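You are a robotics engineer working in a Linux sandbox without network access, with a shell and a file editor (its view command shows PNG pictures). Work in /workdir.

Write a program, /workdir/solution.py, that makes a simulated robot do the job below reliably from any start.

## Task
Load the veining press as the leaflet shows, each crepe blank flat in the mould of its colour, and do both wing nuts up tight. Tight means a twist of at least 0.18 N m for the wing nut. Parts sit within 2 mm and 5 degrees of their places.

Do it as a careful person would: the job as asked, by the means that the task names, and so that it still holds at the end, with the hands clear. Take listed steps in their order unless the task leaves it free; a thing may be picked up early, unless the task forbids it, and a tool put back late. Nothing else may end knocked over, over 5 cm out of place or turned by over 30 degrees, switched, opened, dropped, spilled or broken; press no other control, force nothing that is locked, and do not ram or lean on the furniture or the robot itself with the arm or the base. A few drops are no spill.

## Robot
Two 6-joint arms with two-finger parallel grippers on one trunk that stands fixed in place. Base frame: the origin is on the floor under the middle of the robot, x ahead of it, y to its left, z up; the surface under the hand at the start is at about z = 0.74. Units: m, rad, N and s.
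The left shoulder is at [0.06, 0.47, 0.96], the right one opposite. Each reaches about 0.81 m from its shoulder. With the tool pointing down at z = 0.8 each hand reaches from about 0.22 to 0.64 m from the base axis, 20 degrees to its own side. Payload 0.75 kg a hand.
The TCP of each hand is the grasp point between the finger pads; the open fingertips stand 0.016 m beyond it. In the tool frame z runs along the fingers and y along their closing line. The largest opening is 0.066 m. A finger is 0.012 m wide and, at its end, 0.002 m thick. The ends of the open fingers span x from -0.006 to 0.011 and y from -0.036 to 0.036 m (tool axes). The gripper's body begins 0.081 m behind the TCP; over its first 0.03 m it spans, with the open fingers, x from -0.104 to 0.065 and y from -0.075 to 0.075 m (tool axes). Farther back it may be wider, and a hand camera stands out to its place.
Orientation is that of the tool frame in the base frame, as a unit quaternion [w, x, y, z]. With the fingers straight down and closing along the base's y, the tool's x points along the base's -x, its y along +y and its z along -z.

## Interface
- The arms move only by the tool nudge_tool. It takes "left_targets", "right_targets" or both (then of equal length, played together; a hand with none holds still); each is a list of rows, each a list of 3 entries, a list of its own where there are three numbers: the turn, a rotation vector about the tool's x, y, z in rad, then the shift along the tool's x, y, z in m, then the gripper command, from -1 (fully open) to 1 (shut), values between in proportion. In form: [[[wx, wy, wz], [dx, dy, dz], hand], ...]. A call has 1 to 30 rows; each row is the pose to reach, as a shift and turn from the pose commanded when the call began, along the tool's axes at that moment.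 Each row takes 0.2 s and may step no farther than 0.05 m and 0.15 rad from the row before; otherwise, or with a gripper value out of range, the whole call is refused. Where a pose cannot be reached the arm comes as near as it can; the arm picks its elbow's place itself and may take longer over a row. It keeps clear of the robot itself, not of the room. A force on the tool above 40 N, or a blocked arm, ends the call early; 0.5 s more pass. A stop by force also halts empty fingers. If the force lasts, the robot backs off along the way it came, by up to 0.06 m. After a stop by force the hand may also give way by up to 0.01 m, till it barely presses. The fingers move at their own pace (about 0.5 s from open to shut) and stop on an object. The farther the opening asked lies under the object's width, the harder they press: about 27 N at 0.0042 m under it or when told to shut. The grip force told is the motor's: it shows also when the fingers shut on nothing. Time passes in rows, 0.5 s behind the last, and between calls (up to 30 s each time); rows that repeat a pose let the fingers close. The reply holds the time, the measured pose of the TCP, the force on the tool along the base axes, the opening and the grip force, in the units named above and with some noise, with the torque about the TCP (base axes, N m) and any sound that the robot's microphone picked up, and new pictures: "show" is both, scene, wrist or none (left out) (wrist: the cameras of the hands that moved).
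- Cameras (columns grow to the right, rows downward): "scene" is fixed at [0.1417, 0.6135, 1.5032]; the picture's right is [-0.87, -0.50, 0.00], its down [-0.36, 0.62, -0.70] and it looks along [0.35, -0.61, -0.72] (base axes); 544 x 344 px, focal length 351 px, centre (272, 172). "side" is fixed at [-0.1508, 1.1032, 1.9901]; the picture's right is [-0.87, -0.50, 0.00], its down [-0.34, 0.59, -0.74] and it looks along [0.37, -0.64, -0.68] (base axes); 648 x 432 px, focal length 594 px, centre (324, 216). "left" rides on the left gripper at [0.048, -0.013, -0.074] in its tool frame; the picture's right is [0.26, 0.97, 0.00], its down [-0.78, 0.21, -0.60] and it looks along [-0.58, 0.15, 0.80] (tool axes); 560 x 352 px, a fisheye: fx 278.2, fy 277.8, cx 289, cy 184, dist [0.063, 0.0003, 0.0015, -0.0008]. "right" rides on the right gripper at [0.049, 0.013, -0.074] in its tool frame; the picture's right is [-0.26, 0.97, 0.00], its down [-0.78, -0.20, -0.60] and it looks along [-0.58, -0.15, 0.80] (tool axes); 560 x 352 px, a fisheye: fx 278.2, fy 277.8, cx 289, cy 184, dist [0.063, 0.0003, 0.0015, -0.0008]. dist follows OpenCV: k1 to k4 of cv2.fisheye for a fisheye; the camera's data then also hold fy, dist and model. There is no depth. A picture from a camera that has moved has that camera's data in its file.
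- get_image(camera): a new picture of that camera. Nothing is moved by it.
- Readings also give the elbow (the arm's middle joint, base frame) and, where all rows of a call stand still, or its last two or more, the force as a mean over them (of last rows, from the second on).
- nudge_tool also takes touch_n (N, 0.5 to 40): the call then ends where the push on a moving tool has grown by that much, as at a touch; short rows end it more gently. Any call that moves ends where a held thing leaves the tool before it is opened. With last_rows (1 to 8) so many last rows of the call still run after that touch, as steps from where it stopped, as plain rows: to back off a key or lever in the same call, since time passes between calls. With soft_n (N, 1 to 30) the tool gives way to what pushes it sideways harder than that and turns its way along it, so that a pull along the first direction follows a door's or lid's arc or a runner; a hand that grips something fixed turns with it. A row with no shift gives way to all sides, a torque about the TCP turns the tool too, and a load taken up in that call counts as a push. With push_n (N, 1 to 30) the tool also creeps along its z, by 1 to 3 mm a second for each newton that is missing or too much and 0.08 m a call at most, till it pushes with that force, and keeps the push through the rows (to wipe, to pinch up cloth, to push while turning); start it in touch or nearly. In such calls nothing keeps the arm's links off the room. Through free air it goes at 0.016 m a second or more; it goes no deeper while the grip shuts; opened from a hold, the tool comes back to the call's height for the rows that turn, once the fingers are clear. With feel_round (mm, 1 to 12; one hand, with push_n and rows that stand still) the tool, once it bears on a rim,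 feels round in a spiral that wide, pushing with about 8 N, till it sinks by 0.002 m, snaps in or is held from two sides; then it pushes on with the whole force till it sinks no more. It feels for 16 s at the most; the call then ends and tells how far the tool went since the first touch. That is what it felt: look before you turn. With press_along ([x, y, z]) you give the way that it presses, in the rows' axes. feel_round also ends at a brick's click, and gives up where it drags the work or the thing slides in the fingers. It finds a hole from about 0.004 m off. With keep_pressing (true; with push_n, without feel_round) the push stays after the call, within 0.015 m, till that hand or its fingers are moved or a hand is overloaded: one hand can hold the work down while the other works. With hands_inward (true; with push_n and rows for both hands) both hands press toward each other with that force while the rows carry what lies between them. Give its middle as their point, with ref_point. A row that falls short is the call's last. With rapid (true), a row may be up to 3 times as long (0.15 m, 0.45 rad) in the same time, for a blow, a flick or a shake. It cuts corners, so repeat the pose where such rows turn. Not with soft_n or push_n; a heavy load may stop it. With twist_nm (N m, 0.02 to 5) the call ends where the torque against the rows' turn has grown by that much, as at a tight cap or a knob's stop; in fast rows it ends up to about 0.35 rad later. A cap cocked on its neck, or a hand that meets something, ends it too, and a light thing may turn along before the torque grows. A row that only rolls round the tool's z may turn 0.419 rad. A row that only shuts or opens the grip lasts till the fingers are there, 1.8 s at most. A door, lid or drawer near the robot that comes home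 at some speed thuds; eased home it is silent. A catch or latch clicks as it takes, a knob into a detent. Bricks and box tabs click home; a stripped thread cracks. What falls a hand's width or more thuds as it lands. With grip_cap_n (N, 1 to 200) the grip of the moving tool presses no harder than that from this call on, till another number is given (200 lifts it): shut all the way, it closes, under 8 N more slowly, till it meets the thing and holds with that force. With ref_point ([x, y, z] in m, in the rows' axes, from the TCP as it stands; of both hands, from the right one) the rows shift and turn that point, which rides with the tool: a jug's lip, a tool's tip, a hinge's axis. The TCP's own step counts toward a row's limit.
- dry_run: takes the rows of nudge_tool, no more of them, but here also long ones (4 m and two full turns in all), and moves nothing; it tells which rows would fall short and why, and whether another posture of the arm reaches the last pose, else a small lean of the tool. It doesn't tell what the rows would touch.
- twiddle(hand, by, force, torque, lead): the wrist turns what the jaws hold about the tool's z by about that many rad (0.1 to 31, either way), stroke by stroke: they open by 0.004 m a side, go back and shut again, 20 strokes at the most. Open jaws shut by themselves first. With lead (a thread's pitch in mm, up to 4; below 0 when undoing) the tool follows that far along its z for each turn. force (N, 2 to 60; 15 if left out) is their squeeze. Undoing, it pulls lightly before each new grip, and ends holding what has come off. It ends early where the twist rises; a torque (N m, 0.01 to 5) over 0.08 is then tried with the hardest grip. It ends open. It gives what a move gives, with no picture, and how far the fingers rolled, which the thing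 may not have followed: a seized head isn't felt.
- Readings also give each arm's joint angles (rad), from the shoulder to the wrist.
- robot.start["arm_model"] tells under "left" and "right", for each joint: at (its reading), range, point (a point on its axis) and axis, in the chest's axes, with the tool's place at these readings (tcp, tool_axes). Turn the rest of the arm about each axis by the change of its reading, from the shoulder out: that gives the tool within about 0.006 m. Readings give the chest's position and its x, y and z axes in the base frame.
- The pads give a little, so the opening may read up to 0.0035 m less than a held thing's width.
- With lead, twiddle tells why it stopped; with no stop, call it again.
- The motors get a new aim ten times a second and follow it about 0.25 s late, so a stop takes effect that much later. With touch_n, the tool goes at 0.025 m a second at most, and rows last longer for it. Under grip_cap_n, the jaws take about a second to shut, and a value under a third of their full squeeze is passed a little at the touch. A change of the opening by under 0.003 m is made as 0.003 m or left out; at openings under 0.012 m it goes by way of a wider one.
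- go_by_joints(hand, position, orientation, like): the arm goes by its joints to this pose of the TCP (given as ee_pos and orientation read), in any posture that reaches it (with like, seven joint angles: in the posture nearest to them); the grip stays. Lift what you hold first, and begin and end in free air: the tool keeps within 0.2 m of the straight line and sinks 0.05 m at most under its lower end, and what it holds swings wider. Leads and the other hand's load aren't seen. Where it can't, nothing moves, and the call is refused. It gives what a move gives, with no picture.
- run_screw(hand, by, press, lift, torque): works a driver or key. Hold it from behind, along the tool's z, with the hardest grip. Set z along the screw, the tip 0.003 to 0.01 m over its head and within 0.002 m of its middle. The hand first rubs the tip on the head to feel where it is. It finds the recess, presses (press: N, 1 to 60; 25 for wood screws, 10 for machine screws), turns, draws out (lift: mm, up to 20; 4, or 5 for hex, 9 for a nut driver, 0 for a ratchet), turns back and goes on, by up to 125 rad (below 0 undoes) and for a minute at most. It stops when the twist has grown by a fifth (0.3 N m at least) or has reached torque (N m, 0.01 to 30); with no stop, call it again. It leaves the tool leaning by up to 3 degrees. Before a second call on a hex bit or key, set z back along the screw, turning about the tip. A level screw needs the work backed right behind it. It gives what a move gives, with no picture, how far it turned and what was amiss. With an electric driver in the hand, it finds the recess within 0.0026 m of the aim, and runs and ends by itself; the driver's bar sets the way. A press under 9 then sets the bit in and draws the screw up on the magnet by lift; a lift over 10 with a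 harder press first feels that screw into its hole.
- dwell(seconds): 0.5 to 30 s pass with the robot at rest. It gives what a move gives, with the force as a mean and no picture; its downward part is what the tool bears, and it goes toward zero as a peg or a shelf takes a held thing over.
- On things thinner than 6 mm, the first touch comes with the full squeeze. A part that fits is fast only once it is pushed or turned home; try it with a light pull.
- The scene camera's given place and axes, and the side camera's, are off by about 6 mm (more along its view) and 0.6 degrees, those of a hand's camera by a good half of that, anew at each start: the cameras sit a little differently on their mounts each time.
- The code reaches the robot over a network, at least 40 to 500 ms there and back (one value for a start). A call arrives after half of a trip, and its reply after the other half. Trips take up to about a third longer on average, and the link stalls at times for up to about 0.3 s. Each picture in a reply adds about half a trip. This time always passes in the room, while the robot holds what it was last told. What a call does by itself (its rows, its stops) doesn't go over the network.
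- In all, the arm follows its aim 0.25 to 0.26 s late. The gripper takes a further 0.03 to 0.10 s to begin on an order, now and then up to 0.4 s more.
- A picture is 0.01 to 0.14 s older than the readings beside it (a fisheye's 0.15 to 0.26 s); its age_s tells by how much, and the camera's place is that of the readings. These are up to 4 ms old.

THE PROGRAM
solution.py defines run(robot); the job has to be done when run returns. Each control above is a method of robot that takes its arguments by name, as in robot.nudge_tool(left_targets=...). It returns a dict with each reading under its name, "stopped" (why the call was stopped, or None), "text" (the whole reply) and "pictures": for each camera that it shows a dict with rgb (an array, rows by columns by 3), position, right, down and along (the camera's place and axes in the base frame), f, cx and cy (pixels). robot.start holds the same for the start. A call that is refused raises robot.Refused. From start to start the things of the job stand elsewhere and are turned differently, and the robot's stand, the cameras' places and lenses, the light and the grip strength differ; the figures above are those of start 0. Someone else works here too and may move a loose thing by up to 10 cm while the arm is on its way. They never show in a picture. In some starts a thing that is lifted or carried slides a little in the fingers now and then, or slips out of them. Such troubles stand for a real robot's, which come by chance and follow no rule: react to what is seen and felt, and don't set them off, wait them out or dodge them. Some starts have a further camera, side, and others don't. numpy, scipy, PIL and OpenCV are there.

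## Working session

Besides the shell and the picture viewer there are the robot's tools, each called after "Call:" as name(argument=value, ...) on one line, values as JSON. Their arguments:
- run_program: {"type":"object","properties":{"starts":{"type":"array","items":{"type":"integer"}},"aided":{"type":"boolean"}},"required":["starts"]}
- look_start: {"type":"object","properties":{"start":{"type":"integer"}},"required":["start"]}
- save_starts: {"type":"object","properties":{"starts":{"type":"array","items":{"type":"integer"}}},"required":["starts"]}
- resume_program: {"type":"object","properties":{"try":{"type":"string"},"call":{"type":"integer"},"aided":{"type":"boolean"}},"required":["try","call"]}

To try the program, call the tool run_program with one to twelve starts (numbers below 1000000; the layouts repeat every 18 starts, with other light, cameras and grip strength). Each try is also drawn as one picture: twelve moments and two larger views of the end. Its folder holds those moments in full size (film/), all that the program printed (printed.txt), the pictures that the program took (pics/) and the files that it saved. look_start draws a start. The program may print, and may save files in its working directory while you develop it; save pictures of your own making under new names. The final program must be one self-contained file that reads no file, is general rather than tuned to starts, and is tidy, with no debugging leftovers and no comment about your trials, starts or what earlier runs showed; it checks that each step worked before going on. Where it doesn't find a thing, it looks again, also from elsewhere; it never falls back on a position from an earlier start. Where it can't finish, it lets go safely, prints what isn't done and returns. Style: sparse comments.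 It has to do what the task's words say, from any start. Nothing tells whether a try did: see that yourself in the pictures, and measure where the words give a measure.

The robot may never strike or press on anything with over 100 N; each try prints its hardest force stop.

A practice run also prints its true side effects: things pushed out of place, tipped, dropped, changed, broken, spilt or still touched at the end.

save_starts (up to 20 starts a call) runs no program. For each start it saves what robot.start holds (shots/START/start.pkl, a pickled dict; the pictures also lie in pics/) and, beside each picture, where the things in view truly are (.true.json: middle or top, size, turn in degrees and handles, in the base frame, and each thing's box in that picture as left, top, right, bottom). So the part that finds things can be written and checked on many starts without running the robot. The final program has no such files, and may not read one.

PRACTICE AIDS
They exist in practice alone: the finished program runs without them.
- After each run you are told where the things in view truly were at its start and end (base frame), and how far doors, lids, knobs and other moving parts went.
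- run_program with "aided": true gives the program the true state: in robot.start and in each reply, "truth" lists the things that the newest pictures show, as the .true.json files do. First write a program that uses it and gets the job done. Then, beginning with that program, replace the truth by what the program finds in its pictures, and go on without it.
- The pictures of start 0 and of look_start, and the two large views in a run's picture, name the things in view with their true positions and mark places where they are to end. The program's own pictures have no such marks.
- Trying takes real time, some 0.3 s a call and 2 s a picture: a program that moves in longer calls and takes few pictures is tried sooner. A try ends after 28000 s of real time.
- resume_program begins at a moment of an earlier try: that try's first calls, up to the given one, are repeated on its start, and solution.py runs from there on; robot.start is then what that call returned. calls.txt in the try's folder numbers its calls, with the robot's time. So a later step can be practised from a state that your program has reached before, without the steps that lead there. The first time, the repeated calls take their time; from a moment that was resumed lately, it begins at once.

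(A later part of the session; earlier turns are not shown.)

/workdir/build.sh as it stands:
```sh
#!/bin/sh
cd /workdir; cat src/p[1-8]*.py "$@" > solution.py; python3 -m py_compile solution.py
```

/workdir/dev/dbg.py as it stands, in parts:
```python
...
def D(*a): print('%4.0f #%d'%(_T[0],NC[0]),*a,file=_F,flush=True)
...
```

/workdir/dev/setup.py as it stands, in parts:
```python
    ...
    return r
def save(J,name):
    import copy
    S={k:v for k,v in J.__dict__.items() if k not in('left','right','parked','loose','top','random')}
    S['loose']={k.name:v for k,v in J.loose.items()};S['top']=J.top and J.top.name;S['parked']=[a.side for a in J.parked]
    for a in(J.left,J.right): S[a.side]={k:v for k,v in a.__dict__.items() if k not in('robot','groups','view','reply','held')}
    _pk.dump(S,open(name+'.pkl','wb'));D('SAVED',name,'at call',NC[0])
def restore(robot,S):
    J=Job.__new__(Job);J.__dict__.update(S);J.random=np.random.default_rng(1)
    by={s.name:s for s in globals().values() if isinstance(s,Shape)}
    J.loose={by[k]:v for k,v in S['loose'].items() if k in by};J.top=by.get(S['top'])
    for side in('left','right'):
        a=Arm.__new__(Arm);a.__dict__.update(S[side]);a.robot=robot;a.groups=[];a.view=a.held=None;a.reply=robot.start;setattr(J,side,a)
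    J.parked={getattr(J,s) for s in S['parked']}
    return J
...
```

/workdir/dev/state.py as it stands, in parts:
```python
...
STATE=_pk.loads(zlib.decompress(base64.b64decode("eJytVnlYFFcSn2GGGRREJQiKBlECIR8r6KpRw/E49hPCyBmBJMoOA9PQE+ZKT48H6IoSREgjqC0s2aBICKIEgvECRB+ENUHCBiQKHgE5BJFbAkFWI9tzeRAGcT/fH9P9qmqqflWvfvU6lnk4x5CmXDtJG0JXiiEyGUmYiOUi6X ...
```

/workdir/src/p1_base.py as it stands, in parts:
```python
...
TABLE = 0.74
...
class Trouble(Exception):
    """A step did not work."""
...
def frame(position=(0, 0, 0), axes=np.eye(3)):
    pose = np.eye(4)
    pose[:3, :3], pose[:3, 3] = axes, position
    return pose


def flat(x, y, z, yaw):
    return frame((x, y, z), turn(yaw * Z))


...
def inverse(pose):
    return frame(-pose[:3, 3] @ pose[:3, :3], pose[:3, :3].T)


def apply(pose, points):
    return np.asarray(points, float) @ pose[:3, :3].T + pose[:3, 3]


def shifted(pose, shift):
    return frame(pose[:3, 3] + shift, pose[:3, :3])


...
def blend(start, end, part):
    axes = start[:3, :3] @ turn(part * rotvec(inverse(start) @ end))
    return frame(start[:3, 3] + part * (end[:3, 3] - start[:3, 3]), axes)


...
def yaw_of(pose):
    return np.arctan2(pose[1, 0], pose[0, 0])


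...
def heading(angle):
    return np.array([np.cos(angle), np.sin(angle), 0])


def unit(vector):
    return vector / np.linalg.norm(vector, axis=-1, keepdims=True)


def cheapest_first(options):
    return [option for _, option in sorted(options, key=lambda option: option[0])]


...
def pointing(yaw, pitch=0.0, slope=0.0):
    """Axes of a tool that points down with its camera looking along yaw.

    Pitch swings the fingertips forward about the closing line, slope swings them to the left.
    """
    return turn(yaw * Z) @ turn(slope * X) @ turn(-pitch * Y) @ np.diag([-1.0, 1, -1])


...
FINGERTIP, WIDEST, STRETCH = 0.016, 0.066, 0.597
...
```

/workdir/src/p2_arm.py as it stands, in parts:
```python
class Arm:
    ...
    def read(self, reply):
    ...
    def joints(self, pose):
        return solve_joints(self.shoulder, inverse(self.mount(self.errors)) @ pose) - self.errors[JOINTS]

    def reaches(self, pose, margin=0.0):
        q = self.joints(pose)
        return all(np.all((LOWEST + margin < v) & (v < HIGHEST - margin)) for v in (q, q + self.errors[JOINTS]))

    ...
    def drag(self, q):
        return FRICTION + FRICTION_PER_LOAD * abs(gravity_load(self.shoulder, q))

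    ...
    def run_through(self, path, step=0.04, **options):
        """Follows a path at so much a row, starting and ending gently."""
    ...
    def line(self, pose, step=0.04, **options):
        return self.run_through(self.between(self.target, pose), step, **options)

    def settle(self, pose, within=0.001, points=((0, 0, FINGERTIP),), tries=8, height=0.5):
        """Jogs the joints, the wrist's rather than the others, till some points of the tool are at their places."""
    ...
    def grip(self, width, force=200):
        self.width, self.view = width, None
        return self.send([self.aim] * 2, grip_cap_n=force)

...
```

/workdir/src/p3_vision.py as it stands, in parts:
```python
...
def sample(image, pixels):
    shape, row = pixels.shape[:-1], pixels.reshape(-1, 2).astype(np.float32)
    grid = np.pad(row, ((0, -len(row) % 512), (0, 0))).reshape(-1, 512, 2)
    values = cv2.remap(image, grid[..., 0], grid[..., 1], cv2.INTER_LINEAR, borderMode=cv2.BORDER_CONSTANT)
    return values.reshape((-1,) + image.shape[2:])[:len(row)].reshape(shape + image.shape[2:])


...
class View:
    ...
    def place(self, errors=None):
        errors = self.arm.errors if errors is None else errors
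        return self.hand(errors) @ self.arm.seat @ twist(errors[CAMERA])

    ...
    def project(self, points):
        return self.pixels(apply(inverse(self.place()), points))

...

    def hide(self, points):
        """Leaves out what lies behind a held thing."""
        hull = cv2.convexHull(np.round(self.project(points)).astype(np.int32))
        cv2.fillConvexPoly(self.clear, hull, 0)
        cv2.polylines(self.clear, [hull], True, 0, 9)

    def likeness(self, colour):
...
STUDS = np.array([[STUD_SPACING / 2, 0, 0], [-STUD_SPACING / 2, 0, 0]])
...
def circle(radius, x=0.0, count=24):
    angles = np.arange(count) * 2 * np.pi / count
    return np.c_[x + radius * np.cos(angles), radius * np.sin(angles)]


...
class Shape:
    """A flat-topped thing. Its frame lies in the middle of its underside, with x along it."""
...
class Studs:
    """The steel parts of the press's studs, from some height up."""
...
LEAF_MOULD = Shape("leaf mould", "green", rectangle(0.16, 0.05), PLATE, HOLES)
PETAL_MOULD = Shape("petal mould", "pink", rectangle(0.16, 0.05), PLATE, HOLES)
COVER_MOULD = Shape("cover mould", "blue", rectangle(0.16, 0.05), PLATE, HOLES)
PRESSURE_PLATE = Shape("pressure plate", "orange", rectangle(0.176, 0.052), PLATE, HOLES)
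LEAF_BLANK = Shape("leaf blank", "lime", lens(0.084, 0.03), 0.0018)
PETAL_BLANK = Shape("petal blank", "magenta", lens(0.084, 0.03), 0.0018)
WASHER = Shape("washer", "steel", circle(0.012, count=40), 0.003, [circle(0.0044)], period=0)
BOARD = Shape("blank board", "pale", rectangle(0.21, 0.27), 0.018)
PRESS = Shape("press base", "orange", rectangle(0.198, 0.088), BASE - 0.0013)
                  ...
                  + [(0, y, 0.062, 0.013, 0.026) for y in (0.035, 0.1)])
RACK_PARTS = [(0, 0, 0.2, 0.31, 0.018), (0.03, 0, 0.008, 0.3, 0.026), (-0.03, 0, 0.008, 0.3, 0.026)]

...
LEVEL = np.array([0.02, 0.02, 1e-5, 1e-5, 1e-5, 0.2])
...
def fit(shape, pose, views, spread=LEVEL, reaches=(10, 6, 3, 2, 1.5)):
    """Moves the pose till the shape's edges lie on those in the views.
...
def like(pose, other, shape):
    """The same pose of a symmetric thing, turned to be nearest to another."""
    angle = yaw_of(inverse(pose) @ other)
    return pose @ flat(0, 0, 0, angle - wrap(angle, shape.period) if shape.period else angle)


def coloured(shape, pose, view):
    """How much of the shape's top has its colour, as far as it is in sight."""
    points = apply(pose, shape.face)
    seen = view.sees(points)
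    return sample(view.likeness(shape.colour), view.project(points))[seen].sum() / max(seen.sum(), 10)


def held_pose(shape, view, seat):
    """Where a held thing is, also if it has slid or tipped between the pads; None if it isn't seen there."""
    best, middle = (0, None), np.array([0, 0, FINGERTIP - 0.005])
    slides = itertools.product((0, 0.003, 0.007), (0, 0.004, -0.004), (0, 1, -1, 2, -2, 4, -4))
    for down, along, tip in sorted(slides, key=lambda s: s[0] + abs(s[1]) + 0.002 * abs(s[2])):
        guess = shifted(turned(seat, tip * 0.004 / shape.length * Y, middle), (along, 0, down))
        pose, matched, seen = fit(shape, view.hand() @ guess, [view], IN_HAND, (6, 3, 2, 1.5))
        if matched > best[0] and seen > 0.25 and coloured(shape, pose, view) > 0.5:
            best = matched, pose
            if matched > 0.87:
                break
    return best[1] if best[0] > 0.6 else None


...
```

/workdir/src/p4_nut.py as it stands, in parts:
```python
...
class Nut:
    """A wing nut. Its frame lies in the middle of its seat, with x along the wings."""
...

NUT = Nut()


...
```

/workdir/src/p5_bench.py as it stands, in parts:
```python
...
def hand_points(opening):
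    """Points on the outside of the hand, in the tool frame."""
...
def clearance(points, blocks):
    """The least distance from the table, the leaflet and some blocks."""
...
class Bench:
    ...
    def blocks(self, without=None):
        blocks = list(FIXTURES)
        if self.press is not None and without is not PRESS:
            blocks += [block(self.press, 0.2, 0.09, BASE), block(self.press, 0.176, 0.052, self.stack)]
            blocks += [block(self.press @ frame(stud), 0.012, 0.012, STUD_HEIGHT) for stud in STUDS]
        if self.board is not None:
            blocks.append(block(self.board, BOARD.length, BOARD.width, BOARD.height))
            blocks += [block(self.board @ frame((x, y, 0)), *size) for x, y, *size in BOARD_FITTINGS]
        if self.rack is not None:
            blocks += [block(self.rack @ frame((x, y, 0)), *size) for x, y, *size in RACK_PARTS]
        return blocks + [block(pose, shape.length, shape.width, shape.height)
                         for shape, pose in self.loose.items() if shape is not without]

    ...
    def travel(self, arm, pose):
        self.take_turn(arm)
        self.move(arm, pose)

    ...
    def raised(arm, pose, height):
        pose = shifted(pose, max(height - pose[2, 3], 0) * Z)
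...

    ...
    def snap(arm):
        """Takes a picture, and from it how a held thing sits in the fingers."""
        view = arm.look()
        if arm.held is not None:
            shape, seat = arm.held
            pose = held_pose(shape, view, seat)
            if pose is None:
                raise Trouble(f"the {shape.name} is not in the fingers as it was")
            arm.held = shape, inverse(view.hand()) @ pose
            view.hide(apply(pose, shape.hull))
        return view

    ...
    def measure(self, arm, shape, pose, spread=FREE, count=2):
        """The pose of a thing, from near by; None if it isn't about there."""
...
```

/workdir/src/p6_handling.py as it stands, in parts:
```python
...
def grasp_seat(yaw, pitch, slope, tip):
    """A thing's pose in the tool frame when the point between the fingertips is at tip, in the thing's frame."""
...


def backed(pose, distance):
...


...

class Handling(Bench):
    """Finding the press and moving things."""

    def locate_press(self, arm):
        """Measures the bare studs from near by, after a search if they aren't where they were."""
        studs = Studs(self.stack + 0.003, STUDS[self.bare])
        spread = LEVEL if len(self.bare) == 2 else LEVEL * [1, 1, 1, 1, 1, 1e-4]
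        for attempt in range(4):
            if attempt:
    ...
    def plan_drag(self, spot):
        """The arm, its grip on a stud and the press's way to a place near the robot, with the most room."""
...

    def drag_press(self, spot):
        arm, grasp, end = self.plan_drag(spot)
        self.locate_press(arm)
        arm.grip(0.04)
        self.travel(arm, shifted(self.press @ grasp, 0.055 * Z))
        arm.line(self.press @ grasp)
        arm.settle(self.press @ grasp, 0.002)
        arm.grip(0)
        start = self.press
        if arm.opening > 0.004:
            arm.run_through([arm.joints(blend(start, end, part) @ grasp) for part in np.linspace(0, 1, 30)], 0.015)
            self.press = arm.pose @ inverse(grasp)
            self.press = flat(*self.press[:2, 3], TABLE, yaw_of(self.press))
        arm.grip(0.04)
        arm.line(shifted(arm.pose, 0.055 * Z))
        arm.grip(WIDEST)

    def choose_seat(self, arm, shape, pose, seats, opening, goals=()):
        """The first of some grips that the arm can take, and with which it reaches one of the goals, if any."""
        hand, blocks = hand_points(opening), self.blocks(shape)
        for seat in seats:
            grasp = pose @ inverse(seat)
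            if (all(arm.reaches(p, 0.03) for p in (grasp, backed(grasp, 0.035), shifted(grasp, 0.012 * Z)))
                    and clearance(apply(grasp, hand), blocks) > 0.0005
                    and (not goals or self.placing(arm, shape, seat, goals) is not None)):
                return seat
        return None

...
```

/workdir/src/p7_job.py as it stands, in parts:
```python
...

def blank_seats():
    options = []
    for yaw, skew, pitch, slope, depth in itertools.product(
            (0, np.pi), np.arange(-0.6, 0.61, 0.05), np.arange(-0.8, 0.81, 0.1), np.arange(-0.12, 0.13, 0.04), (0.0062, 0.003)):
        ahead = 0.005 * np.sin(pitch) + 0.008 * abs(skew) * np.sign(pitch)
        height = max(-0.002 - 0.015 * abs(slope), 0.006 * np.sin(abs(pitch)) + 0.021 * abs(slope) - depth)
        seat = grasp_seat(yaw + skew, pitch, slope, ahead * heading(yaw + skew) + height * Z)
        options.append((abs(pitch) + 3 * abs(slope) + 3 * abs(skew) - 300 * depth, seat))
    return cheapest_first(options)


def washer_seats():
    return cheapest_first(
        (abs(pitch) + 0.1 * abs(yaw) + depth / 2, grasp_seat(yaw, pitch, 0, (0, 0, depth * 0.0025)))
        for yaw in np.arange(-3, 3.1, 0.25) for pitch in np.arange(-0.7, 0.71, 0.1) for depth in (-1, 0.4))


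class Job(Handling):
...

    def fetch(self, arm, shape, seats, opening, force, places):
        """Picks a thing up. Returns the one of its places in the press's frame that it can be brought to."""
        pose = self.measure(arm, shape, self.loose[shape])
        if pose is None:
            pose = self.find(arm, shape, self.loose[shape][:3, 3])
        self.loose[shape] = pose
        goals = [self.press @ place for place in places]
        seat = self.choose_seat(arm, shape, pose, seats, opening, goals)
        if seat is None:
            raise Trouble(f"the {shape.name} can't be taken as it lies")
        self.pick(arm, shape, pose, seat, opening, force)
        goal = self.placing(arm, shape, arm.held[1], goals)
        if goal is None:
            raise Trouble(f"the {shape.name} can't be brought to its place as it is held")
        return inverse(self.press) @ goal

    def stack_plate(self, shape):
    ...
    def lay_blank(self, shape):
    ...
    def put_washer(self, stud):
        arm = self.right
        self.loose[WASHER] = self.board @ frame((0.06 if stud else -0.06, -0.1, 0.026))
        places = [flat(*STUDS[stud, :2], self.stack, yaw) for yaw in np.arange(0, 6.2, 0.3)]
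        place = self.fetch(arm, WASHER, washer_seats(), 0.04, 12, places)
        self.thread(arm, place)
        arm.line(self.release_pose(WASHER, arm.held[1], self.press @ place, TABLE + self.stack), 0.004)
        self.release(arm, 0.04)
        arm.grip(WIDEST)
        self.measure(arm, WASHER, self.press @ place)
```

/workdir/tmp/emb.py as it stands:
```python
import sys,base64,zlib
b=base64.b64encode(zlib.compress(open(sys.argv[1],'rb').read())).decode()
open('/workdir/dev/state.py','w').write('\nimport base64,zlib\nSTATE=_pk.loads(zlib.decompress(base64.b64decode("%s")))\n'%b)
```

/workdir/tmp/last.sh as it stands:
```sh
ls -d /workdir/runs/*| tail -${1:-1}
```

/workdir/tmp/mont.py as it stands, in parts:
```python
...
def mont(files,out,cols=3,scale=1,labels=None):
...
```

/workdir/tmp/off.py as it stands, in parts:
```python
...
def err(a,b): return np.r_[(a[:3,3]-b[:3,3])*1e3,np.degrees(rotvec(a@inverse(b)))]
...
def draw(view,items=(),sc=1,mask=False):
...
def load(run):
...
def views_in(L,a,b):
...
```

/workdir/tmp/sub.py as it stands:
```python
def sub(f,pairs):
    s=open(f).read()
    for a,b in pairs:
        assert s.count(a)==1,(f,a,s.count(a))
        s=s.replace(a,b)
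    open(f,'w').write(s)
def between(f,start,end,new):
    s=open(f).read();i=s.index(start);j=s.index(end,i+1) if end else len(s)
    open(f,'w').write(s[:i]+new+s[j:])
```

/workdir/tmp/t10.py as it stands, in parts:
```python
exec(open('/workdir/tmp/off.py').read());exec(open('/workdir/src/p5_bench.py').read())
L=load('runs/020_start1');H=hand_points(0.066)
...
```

```bash
cd /workdir && cat > tmp/ed.py <<'E'
exec(open('tmp/sub.py').read())
sub('src/p3_vision.py',[('''WASHER = Shape("washer", "steel", circle(0.012, count=40), 0.003, [circle(0.0044)], period=0)
''','''WASHERS = [Shape("washer", "steel", circle(0.012, count=40), 0.003, [circle(0.0044)], period=0) for _ in STUDS]
'''),
('''RACK_PARTS =''','''PEGS = np.array([[0.06, -0.035, 0.021], [-0.06, -0.035, 0.021]])
RACK_PARTS =''')])
sub('src/p4_nut.py',[('NUT = Nut()\n','NUTS = [Nut() for _ in STUDS]\nNUT = NUTS[0]\n')])
between('src/p6_handling.py','    def drag_press','    def choose_seat','''    def drag(self, arm, way, opening):
        """Pinches a post at the first of some poses and takes it through the others. Returns the motion made."""
        arm.grip(opening)
        self.travel(arm, self.raised(arm, way[0], way[0][2, 3] + 0.045))
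        arm.line(way[0])
        arm.settle(way[0], 0.002)
        arm.grip(0)
        start = arm.pose
        if arm.opening > 0.003:
            arm.run_through([arm.joints(pose) for pose in way], 0.008)
            arm.settle(way[-1], 0.004, tries=2)
        motion = arm.pose @ inverse(start)
        arm.grip(opening)
        arm.line(self.raised(arm, arm.pose, arm.pose[2, 3] + 0.045))
        arm.grip(WIDEST)
        return motion

    def drag_press(self, spot):
        arm, grasp, end = self.plan_drag(spot)
        self.locate_press(arm)
        moved = self.drag(arm, [blend(self.press, end, part) @ grasp for part in np.linspace(0, 1, 30)], 0.04) @ self.press
        self.press = flat(*moved[:2, 3], TABLE, yaw_of(moved))

    def drag_board(self, shift):
        """Slides the blank board by an empty peg."""
        arm, hand, options = self.right, hand_points(0.024), []
        for (k, peg), yaw, pitch in itertools.product(enumerate(PEGS), np.arange(-1.5, 1.6, 0.25), (0, 0.2, 0.4)):
            grasp = backed(frame(apply(self.board, peg), pointing(yaw, pitch)), FINGERTIP)
            room = clearance(apply(grasp, hand) + 0.01 * Z, self.blocks(BOARD))
            if room > 0.002 and all(arm.reaches(pose, 0.03) for pose in (grasp, shifted(grasp, shift))):
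                options.append((k + pitch + 0.1 * abs(yaw) - 100 * min(room, 0.012), grasp))
        if not options:
            raise Trouble("no peg of the blank board is free")
        grasp = cheapest_first(options)[0]
        moved = self.drag(arm, [shifted(grasp, part * shift) for part in np.linspace(0, 1, 15)], 0.024)[:3, 3]
        before, self.board = self.board, shifted(self.board, shift)
        self.board = like(self.measure(arm, BOARD, self.board, LEVEL), before, BOARD)
        for shape, pose in self.loose.items():
            if on(BOARD, before, pose):
                self.loose[shape] = self.board @ inverse(before) @ pose

''')
sub('src/p6_handling.py',[('''class Handling(Bench):''','''def on(shape, pose, other):
    """Whether something lies over a shape's top."""
    x, y, z = apply(inverse(pose), other[:3, 3])
    return abs(x) < shape.length / 2 and abs(y) < shape.width / 2 and z > shape.height - 0.004


class Handling(Bench):''')])
sub('src/p5_bench.py',[('''        if self.board is not None:
            blocks.append(''','''        if self.board is not None and without is not BOARD:
            blocks.append(''')])
between('src/p7_job.py','def blank_seats','def washer_seats','''def blank_seats():
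    return cheapest_first(
        (abs(pitch) + 3 * abs(skew) + 100 * depth,
         grasp_seat(yaw + skew, pitch, 0, (0.005 * np.sin(pitch) + 0.008 * abs(skew) * np.sign(pitch)) * heading(yaw + skew) + depth * Z))
        for yaw in (0, np.pi) for skew in np.arange(-0.5, 0.51, 0.1) for pitch in np.arange(-0.7, 0.71, 0.05) for depth in (-0.002, 0.0006))


''')
sub('src/p7_job.py',[('''    def fetch(''','''    def bring_board(self):
        toward = (self.right.shoulder - self.loose[LEAF_BLANK][:3, 3]) * [1, 1, 0]
        self.drag_board(unit(toward) * (np.linalg.norm(toward) - 0.585))

    def fetch('''),
('''        self.loose[WASHER] = self.board''','''        WASHER = WASHERS[stud]
        self.loose[WASHER] = self.board''')])
E
python3 tmp/ed.py
cat > dev/e12b.py <<'E'
@guarded
def run(robot):
    J=restore(robot,STATE);J.bring_board()
    J.stack_plate(LEAF_MOULD);J.lay_blank(LEAF_BLANK);J.stack_plate(PETAL_MOULD);J.lay_blank(PETAL_BLANK)
    J.stack_plate(COVER_MOULD);J.stack_plate(PRESSURE_PLATE);save(J,'s1');J.put_washer(0);J.put_washer(1);save(J,'s2')
E
./build.sh dev/dbg.py dev/setup.py dev/state.py dev/e12b.py
```

```text
(no output)
```

Call:
resume_program(try="021_start1", call=161)

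```text
start 1: the program ran to its end; ended at 887 s after 266 calls; force stops 0; side effects: press washer is still touched; picture: runs/028_start1/film.png
truly, at the start (base frame, m): veining press base middle [0.534, 0.103, 0.788], turned -11.0 degrees; leaf mould middle [0.564, 0.377, 0.773], turned -86.0 degrees; wired leaf blank middle [0.682, -0.205, 0.767], turned -90.0 degrees; petal mould middle [0.412, 0.366, 0.773], turned -86.0 degrees; wired petal blank middle [0.617, -0.205, 0.767], turned -90.0 degrees; cover mould middle [0.64, 0.383, 0.773], turned -86.0 degrees; pressure plate middle [0.488, 0.371, 0.773], turned -86.0 degrees; thick washer middle [0.481, -0.145, 0.767], turned -90.0 degrees; thick washer middle [0.482, -0.265, 0.767], turned -90.0 degrees; wing nut middle [0.532, -0.089, 0.75], turned 25.0 degrees; wing nut middle [0.51, -0.302, 0.766], turned -11.0 degrees; blank board middle [0.582, -0.205, 0.755], turned -90.0 degrees; blue linen napkin middle [0.527, -0.51, 0.76], its own corners [[0.515, -0.512, 0.741], [0.455, -0.566, 0.741], [0.544, -0.542, 0.787], [0.643, -0.487, 0.741]], 16% lying open
truly, at the end (base frame, m): veining press base middle [0.327, 0.006, 0.788], turned 2.0 degrees; leaf mould middle [0.327, 0.007, 0.769], turned -177.0 degrees; wired leaf blank middle [0.329, 0.007, 0.773], turned 2.0 degrees; petal mould middle [0.327, 0.007, 0.783], turned -178.0 degrees; wired petal blank middle [0.33, 0.007, 0.787], turned 2.0 degrees; cover mould middle [0.327, 0.007, 0.797], turned -178.0 degrees; pressure plate middle [0.327, 0.007, 0.811], turned -178.0 degrees; thick washer middle [0.411, -0.175, 0.796], turned -96.0 degrees; thick washer middle [0.399, -0.294, 0.767], turned -96.0 degrees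; wing nut middle [0.532, -0.089, 0.75], turned 25.0 degrees; wing nut middle [0.42, -0.334, 0.766], turned -18.0 degrees; blank board middle [0.504, -0.245, 0.755], turned -96.0 degrees; mould board middle [0.526, 0.374, 0.753], turned -86.0 degrees; blue linen napkin middle [0.527, -0.51, 0.76], its own corners [[0.515, -0.512, 0.741], [0.455, -0.566, 0.741], [0.544, -0.542, 0.787], [0.643, -0.487, 0.741]], 16% lying open; yellow t-shirt middle [0.568, 0.668, 0.775], its own corners (two of the hem, then the upper outer ends) [[0.628, 0.693, 0.741], [0.577, 0.646, 0.741], [0.464, 0.68, 0.742], [0.544, 0.708, 0.741]], the middle of its top edge [0.552, 0.689, 0.817], 17% lying open
```

```bash
cd /workdir && cat $(sh tmp/last.sh)/dbg.txt | cut -c1-180
```

```text
 409 #14 measure right blank board -> (506.4 -242.8 740.0 yaw -95.7 tilt 0.0)
 426 #21 measure left leaf mould -> (565.9 378.7 765.9 yaw 93.9 tilt 1.3)
 426 #21 choose_seat left leaf mould -> pos [ 1.6   0.   12.92] toolz [-0.1  0.  -1. ] tooly [0. 1. 0.]
 446 #34    held leaf mould m 0.97 moved [ 1.81 -0.04 -0.92  1.99  0.09  0.08]
 446 #34 pick left leaf mould -> None
 459 #38    fit studs 2 (326.2 9.5 740.0 yaw 2.1 tilt 0.0) m 0.80 s 0.99 moved [-0.22  0.11  0.   -0.   -0.    0.17]
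 472 #46    at [-0.12  0.97 -7.34 -0.12  1.39 -8.09] open 49.3
 486 #55 measure left leaf mould -> (326.2 9.6 761.9 yaw 2.1 tilt 0.1)
 498 #60 measure right leaf blank -> (606.3 -252.0 766.7 yaw -95.9 tilt 1.2)
 498 #60 choose_seat right leaf blank -> pos [ 0. -0. 14.] toolz [ 0.  0. -1.] tooly [0. 1. 0.]
 515 #70    held leaf blank m 0.82 moved [ 0.28 -0.93 -0.22 -0.2   0.19 -0.11]
 515 #70 pick right leaf blank -> None
 526 #74    held leaf blank m 0.84 moved [-0.07 -0.08  0.44 -0.42 -0.57 -0.06]
 526 #74    fit studs 2 (328.1 7.2 740.0 yaw 2.7 tilt 0.0) m 0.85 s 1.00 moved [ 1.92 -2.28 -0.   -0.   -0.    0.55]
 532 #76    held leaf blank m 0.82 moved [ 0.41  0.02  0.12 -0.73 -1.1   0.01]
 535 #78    held leaf blank m 0.84 moved [ 0.08 -0.05 -0.39  0.26  0.57  0.17]
 539 #81    at [0.02 0.3  8.46] open 29.6
 552 #89 measure right leaf blank -> (328.4 8.1 772.8 yaw 2.8 tilt 3.7)
 563 #93 measure right leaf mould -> (327.8 7.3 761.9 yaw 2.8 tilt 0.3)
 577 #98 measure left petal mould -> (414.3 368.5 765.6 yaw 93.8 tilt 0.3)
 577 #98 choose_seat left petal mould -> pos [ 1.6   0.   12.92] toolz [-0.1  0.  -1. ] tooly [0. 1. 0.]
 594 #107 pick left petal mould -> None
 606 #111    fit studs 2 (326.2 9.5 740.0 yaw 2.3 tilt 0.0) m 0.78 s 0.96 moved [-1.87  2.34 -0.    0.   -0.   -0.4 ]
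 612 #113    held petal mould m 0.97 moved [-1.12  0.35  0.61 -0.24  0.04  0.03]
 618 #118    at [ 0.46  1.08 -7.82  0.46  1.98 -8.51] open 49.3
 635 #127 measure left petal mould -> (325.6 10.2 776.3 yaw 2.0 tilt 0.6)
 650 #133 measure right petal blank -> (541.6 -245.6 766.1 yaw -95.8 tilt 0.7)
 650 #133 choose_seat right petal blank -> pos [ 0. -0. 14.] toolz [ 0.  0. -1.] tooly [0. 1. 0.]
 668 #145    held petal blank m 0.83 moved [ 0.13 -1.57  0.21 -0.2  -0.9  -0.08]
 668 #145 pick right petal blank -> None
 673 #147    held petal blank m 0.85 moved [ 0.03 -0.03 -0.03  0.16 -0.01 -0.19]
 678 #149    held petal blank m 0.87 moved [-0.12  0.05 -0.16 -0.09  0.67  0.09]
 678 #149    fit studs 2 (328.7 7.3 740.0 yaw 3.0 tilt 0.0) m 0.96 s 0.91 moved [ 2.44 -2.27  0.    0.   -0.    0.69]
 681 #151    held petal blank m 0.87 moved [ 0.38 -0.02  0.36 -0.02 -1.62 -0.25]
 683 #153    held petal blank m 0.78 moved [ 0.04  0.01 -0.39 -0.6   0.88  0.28]
 686 #155    at [-0.04  0.34  8.3 ] open 29.8
 698 #163 measure right petal blank -> (329.0 7.5 786.0 yaw 2.4 tilt 3.3)
 706 #167 measure right petal mould -> (327.5 8.1 775.4 yaw 2.9 tilt 0.2)
 722 #173 measure left cover mould -> (642.3 383.7 766.4 yaw 93.7 tilt 0.7)
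 722 #173 choose_seat left cover mould -> pos [ 1.6   0.   12.92] toolz [-0.1  0.  -1. ] tooly [0. 1. 0.]
 746 #188 pick left cover mould -> None
 759 #193    fit studs 2 (326.3 10.0 740.0 yaw 2.0 tilt 0.0) m 0.89 s 1.00 moved [-2.35  2.68 -0.   -0.    0.   -0.94]
 773 #202    at [-0.18  0.35 -7.67 -0.18  0.45 -8.15] open 49.3
 788 #210 measure left cover mould -> (325.1 10.5 789.9 yaw 1.9 tilt 0.6)
 800 #215 measure left pressure plate -> (490.3 373.6 766.3 yaw 93.9 tilt 0.7)
 800 #215 choose_seat left pressure plate -> pos [ 1.6   0.   12.92] toolz [-0.1  0.  -1. ] tooly [0. 1. 0.]
 818 #228    held pressure plate m 0.84 moved [ 0.97 -0.26 -0.59  1.11 -0.15  0.38]
 818 #228 pick left pressure plate -> None
 831 #233    fit studs 2 (326.2 9.9 740.0 yaw 2.2 tilt 0.0) m 0.82 s 0.95 moved [-0.16 -0.03  0.    0.    0.    0.15]
 842 #240    at [-0.42  0.44 -6.8  -0.42  0.7  -7.96] open 51.0
 856 #248 measure left pressure plate -> (325.4 10.4 803.9 yaw 2.1 tilt 0.6)
 856 #248 SAVED s1 at call 248
 868 #253 measure right washer -> (413.2 -173.5 766.1 yaw -98.9 tilt 1.7)
 868 #253 choose_seat right washer -> pos [ 0.   0.  13.5] toolz [ 0.  0. -1.] tooly [0. 1. 0.]
 887 #266    held: LOST
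 887 #266 pick right washer TROUBLE the washer is not in the fingers as it was
 887 #266 Traceback (most recent call last):
  File "solution.py", line 1364, in run
    try: f(robot)
         ~^^^^^^^
  File "solution.py", line 1414, in run
    J.stack_plate(COVER_MOULD);J.stack_plate(PRESSURE_PLATE);save(J,'s1');J.put_washer(0);J.put_washer(1);save(J,'s2')
                                                                          ~~~~~~~~~~~~^^^
  File "solution.py", line 1328, in put_washer
    place = self.fetch(arm, WASHER, washer_seats(), 0.04, 12, places)
  File "solution.py", line 1292, in fetch
    self.pick(arm, shape, pose, seat, opening, force)
    ~~~~~~~~~^^^^^^^^^^^^^^^^^^^^^^^^^^^^^^^^^^^^^^^^
  File "solution.py", line 1357, in g
    try: r=f(self,*a,**k)
           ~^^^^^^^^^^^^^
  File "solution.py", line 1191, in pick
    self.snap(arm)
    ~~~~~~~~~^^^^^
  File "solution.py", line 970, in snap
    raise Trouble(f"the {shape.name} is not in the fingers as it was")
<run_path>.Trouble: the washer is not in the fingers as it was

 887 #266 cpu 18
```

```bash
cd /workdir && cat > tmp/v1.py <<'E'
exec(open('/workdir/tmp/off.py').read())
L=load('runs/028_start1')
def ortho(v,pose,z,hx=0.055,hy=0.026,res=0.0001):
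    g=np.dstack([*np.meshgrid(np.arange(-hx,hx,res),np.arange(hy,-hy,-res))]);g=np.dstack([g,np.full(g.shape[:2],z)])
    im=np.clip(sample(v.image,v.project(apply(pose,g)))[...,::-1]*170,0,255).astype(np.uint8).copy()
    return im
def mark(im,pts,hx=0.055,hy=0.026,res=0.0001):
    for p in pts: cv2.circle(im,(int((p[0]+hx)/res),int((hy-p[1])/res)),1,(255,0,0),-1)
    return im
ims=[]
for a,b,sh,p in ((85,89,LEAF_BLANK,flat(.3278,.0073,.772,np.radians(2.8))),(159,163,PETAL_BLANK,flat(.3275,.0081,.786,np.radians(2.9)))):
    vs=views_in(L,a,b)
    for v in vs[-2:]:
        q,m,s=fit(sh,p,[v],LEVEL);print(v.n,err(q,p),m,s,unit(v.place()[:3,3]-p[:3,3]))
        ims.append(mark(ortho(v,p,0.0018),apply(inverse(p)@q,sh.rims[:,:3])))
mont(ims,'tmp/m1.png',2,0.75)
mont([draw(v,sc=1) for v in views_in(L,255,266)],'tmp/m2.png',2)
E
python3 tmp/v1.py
```

```text
87 [ 0.83  0.76  0.   -0.   -0.   -0.26] 0.9642857142857143 1.0 [-0.16  0.07  0.98]
89 [ 0.45  0.45 -0.   -0.   -0.   -0.24] 0.7142857142857143 1.0 [-0.42 -0.5   0.76]
161 [ 1.76 -0.61  0.    0.   -0.    0.  ] 0.9285714285714286 1.0 [-0.12 -0.13  0.98]
163 [ 1.64 -0.58  0.    0.   -0.   -0.05] 0.8392857142857143 1.0 [-0.64 -0.04  0.77]
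```

View /workdir/tmp/m1.png

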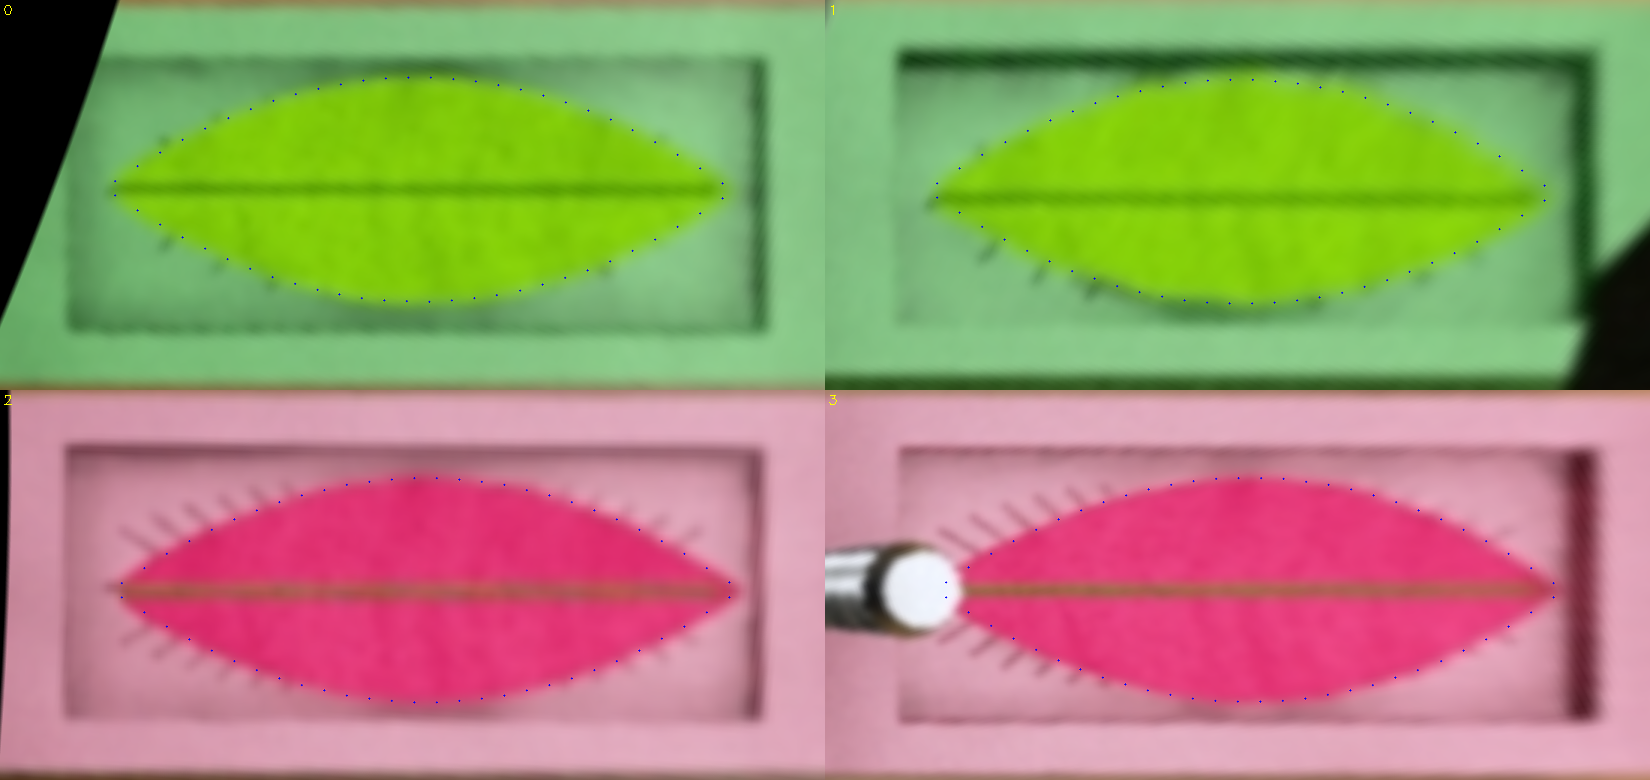

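View /workdir/tmp/m2.png

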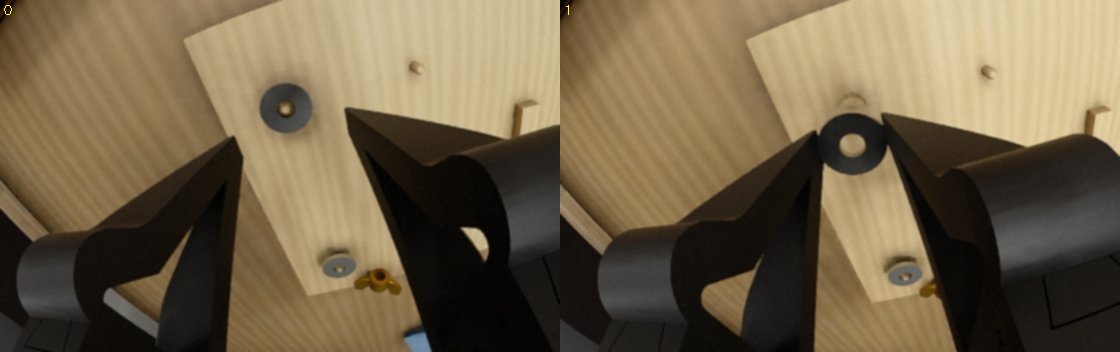

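```bash
cd /workdir && cat > dev/e20.py <<'E'
@guarded
def run(robot):
    for k in range(5):
        o=robot.get_image(camera='scene');D(o['time'],[(t['name'][:11],t['centre'],t['yaw'],t['tilt']) for t in o['truth'] if 'blank' in t['name'] or 'mould' in t['name'] or 'nut' in t['name']])
        for _ in range(5): robot.dwell(seconds=30)
E
./build.sh dev/dbg.py dev/setup.py dev/e20.py
```

```text
(no output)
```

Call:
resume_program(try="028_start1", call=328, aided=true)

```text
start 1: the program ran to its end; ended at 706 s after 1 calls; force stops 0; side effects: none; picture: runs/029_start1/film.png
truly, at the start (base frame, m): veining press base middle [0.534, 0.103, 0.788], turned -11.0 degrees; leaf mould middle [0.564, 0.377, 0.773], turned -86.0 degrees; wired leaf blank middle [0.682, -0.205, 0.767], turned -90.0 degrees; petal mould middle [0.412, 0.366, 0.773], turned -86.0 degrees; wired petal blank middle [0.617, -0.205, 0.767], turned -90.0 degrees; cover mould middle [0.64, 0.383, 0.773], turned -86.0 degrees; pressure plate middle [0.488, 0.371, 0.773], turned -86.0 degrees; thick washer middle [0.481, -0.145, 0.767], turned -90.0 degrees; thick washer middle [0.482, -0.265, 0.767], turned -90.0 degrees; wing nut middle [0.532, -0.089, 0.75], turned 25.0 degrees; wing nut middle [0.51, -0.302, 0.766], turned -11.0 degrees; blank board middle [0.582, -0.205, 0.755], turned -90.0 degrees; blue linen napkin middle [0.527, -0.51, 0.76], its own corners [[0.515, -0.512, 0.741], [0.455, -0.566, 0.741], [0.544, -0.542, 0.787], [0.643, -0.487, 0.741]], 16% lying open
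truly, at the end (base frame, m): veining press base middle [0.327, 0.006, 0.788], turned 3.0 degrees; leaf mould middle [0.327, 0.006, 0.769], turned -177.0 degrees; wired leaf blank middle [0.329, 0.007, 0.773], turned 2.0 degrees; petal mould middle [0.327, 0.007, 0.783], turned -177.0 degrees; wired petal blank middle [0.33, 0.006, 0.787], turned 3.0 degrees; cover mould middle [0.64, 0.383, 0.773], turned -86.0 degrees; pressure plate middle [0.488, 0.371, 0.773], turned -86.0 degrees; thick washer middle [0.411, -0.175, 0.767], turned -96.0 degrees; thick washer middle [0.399, -0.294, 0.767], turned -96.0 degrees; wing nut middle [0.532, -0.089, 0.75], turned 25.0 degrees; wing nut middle [0.42, -0.334, 0.766], turned -18.0 degrees; mould board middle [0.526, 0.374, 0.753], turned -86.0 degrees; blank board middle [0.504, -0.245, 0.755], turned -96.0 degrees; yellow t-shirt middle [0.568, 0.668, 0.775], its own corners (two of the hem, then the upper outer ends) [[0.628, 0.693, 0.741], [0.577, 0.646, 0.741], [0.464, 0.68, 0.742], [0.544, 0.708, 0.741]], the middle of its top edge [0.552, 0.689, 0.817], 17% lying open
```

```bash
cd /workdir && cat $(sh tmp/last.sh)/dbg.txt | cut -c1-600
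```

```text
   0 #0 Traceback (most recent call last):
  File "solution.py", line 1364, in run
    try: f(robot)
         ~^^^^^^^
  File "solution.py", line 1410, in run
    o=robot.get_image(camera='scene');D(o['time'],[(t['name'][:11],t['centre'],t['yaw'],t['tilt']) for t in o['truth'] if 'blank' in t['name'] or 'mould' in t['name'] or 'nut' in t['name']])
                                        ~^^^^^^^^
KeyError: 'time'

   0 #0 cpu 0
```

```bash
cd /workdir && cat > tmp/ed.py <<'E'
exec(open('tmp/sub.py').read())
sub('src/p3_vision.py',[('''    def hide(self, points):
        """Leaves out what lies behind a held thing."""
        hull = cv2.convexHull(np.round(self.project(points)).astype(np.int32))
        cv2.fillConvexPoly(self.clear, hull, 0)
        cv2.polylines(self.clear, [hull], True, 0, 9)
''','''    def paint(self, points, clear):
        """Marks the part of the picture that some points span as in sight or as hidden."""
        hull = cv2.convexHull(np.round(self.project(points)).astype(np.int32))
        cv2.fillConvexPoly(self.clear, hull, clear)
        cv2.polylines(self.clear, [hull], True, clear, 9)
'''),
('''    best, middle = (0, None), np.array([0, 0, FINGERTIP - 0.005])
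''','''    best, middle = (0, None), np.array([0, 0, FINGERTIP - 0.005])
    mirrors = shape.colour in ("steel", "brass")
    if mirrors:
        gap = view.arm.opening / 2 - 0.003
        view.paint(apply(view.hand(), list(itertools.product((-0.025, 0.025), (-gap, gap), (0.005, 0.03)))), 1)
'''),
('''seen > 0.25 and coloured(shape, pose, view) > 0.5:''','''seen > 0.25 and (mirrors or coloured(shape, pose, view) > 0.5):''')])
sub('src/p5_bench.py',[('view.hide(apply(pose, shape.hull))','view.paint(apply(pose, shape.hull), 0)')])
sub('dev/setup.py',[('''S['loose']={k.name:v for k,v in J.loose.items()}''','''S['loose']={key(k):v for k,v in J.loose.items()}'''),
('''by={s.name:s for s in globals().values() if isinstance(s,Shape)}''','''by={key(s):s for s in [*globals().values(),*WASHERS,*NUTS] if isinstance(s,(Shape,Nut))}'''),
('def save(J,name):','''def key(s): return s.name+(str(WASHERS.index(s)) if s in WASHERS else str(NUTS.index(s)) if s in NUTS else '')
def save(J,name):''')])
E
python3 tmp/ed.py; python3 tmp/emb.py runs/028_start1/s1.pkl
cat > dev/e12b.py <<'E'
@guarded
def run(robot):
    J=restore(robot,STATE)
    J.put_washer(0);J.put_washer(1);save(J,'s2')
E
./build.sh dev/dbg.py dev/setup.py dev/state.py dev/e12b.py
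```

```text
(no output)
```

Call:
resume_program(try="028_start1", call=409)

```text
start 1: the program ran to its end; ended at 902 s after 25 calls; force stops 0; side effects: press washer is still touched; picture: runs/030_start1/film.png
truly, at the start (base frame, m): veining press base middle [0.534, 0.103, 0.788], turned -11.0 degrees; leaf mould middle [0.564, 0.377, 0.773], turned -86.0 degrees; wired leaf blank middle [0.682, -0.205, 0.767], turned -90.0 degrees; petal mould middle [0.412, 0.366, 0.773], turned -86.0 degrees; wired petal blank middle [0.617, -0.205, 0.767], turned -90.0 degrees; cover mould middle [0.64, 0.383, 0.773], turned -86.0 degrees; pressure plate middle [0.488, 0.371, 0.773], turned -86.0 degrees; thick washer middle [0.481, -0.145, 0.767], turned -90.0 degrees; thick washer middle [0.482, -0.265, 0.767], turned -90.0 degrees; wing nut middle [0.532, -0.089, 0.75], turned 25.0 degrees; wing nut middle [0.51, -0.302, 0.766], turned -11.0 degrees; blank board middle [0.582, -0.205, 0.755], turned -90.0 degrees; blue linen napkin middle [0.527, -0.51, 0.76], its own corners [[0.515, -0.512, 0.741], [0.455, -0.566, 0.741], [0.544, -0.542, 0.787], [0.643, -0.487, 0.741]], 16% lying open
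truly, at the end (base frame, m): veining press base middle [0.327, 0.006, 0.788], turned 2.0 degrees; leaf mould middle [0.327, 0.007, 0.769], turned -177.0 degrees; petal mould middle [0.327, 0.007, 0.783], turned -178.0 degrees; wired petal blank middle [0.33, 0.007, 0.787], turned 2.0 degrees; cover mould middle [0.327, 0.007, 0.797], turned -178.0 degrees; pressure plate middle [0.327, 0.007, 0.811], turned -178.0 degrees; thick washer middle [0.164, -0.102, 0.958], turned 102.0 degrees; thick washer middle [0.399, -0.294, 0.767], turned -96.0 degrees; wing nut middle [0.532, -0.089, 0.75], turned 25.0 degrees; wing nut middle [0.42, -0.334, 0.766], turned -18.0 degrees; mould board middle [0.526, 0.374, 0.753], turned -86.0 degrees; yellow t-shirt middle [0.568, 0.668, 0.775], its own corners (two of the hem, then the upper outer ends) [[0.628, 0.693, 0.741], [0.577, 0.646, 0.741], [0.464, 0.68, 0.742], [0.544, 0.708, 0.741]], the middle of its top edge [0.552, 0.689, 0.817], 17% lying open; blank board middle [0.504, -0.245, 0.755], turned -96.0 degrees
```

```bash
cd /workdir && cat $(sh tmp/last.sh)/dbg.txt | cut -c1-200
```

```text
 870 #7 measure right washer -> (413.2 -173.4 766.1 yaw -88.6 tilt 0.3)
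 870 #7 choose_seat right washer -> pos [ 0.   0.  13.5] toolz [ 0.  0. -1.] tooly [0. 1. 0.]
 887 #19    held washer m 0.98 moved [-0.14 -1.66  0.55 -0.73  0.38  0.  ]
 887 #19 pick right washer -> None
 891 #21    held washer m 0.96 moved [ 0.55  0.1  -0.84  0.46  1.3  -0.03]
 894 #23    held washer m 0.74 moved [-0.46 -0.08  0.56 -0.33 -3.25 -0.06]
 894 #23    fit studs 2 (328.7 7.6 740.0 yaw 2.3 tilt 0.0) m 0.68 s 1.00 moved [ 2.51 -2.29  0.    0.   -0.    0.12]
 901 #25    held: LOST
 901 #25 find right pressure plate TROUBLE the washer is not in the fingers as it was
 901 #25 Traceback (most recent call last):
  File "solution.py", line 1368, in run
    try: f(robot)
         ~^^^^^^^
  File "solution.py", line 1418, in run
    J.put_washer(0);J.put_washer(1);save(J,'s2')
    ~~~~~~~~~~~~^^^
  File "solution.py", line 1333, in put_washer
    self.thread(arm, place)
    ~~~~~~~~~~~^^^^^^^^^^^^
  File "solution.py", line 1202, in thread
    self.locate_press(arm)
    ~~~~~~~~~~~~~~~~~^^^^^
  File "solution.py", line 1078, in locate_press
    found = self.find(arm, top, self.press[:3, 3] + height * Z, LEVEL)
  File "solution.py", line 1361, in g
    try: r=f(self,*a,**k)
           ~^^^^^^^^^^^^^
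  File "solution.py", line 1016, in find
    for view in self.survey(arm, near):
                ~~~~~~~~~~~^^^^^^^^^^^
  File "solution.py", line 1012, in survey
    yield from self.views_of(arm, patch, (0.27, 0.36), 1)
               ~~~~~~~~~~~~~^^^^^^^^^^^^^^^^^^^^^^^^^^^^^
  File "solution.py", line 992, in views_of
    views.append(self.peer(arm, max(options, key=merit)[1]))
                 ~~~~~~~~~^^^^^^^^^^^^^^^^^^^^^^^^^^^^^^^^^
  File "solution.py", line 964, in peer
    return self.snap(arm)
           ~~~~~~~~~^^^^^
  File "solution.py", line 974, in snap
    raise Trouble(f"the {shape.name} is not in the fingers as it was")
<run_path>.Trouble: the washer is not in the fingers as it was

 901 #25 cpu 2
```

```bash
cd /workdir && cat > tmp/v1.py <<'E'
exec(open('/workdir/tmp/off.py').read())
L=load('last')
p=flat(.3287,.0076,.74,np.radians(2.3))
mont([draw(v,[(Studs(0.081),p)],sc=1) for v in views_in(L,19,25)],'tmp/m2.png',2)
E
python3 tmp/v1.py
```

```text
(no output)
```

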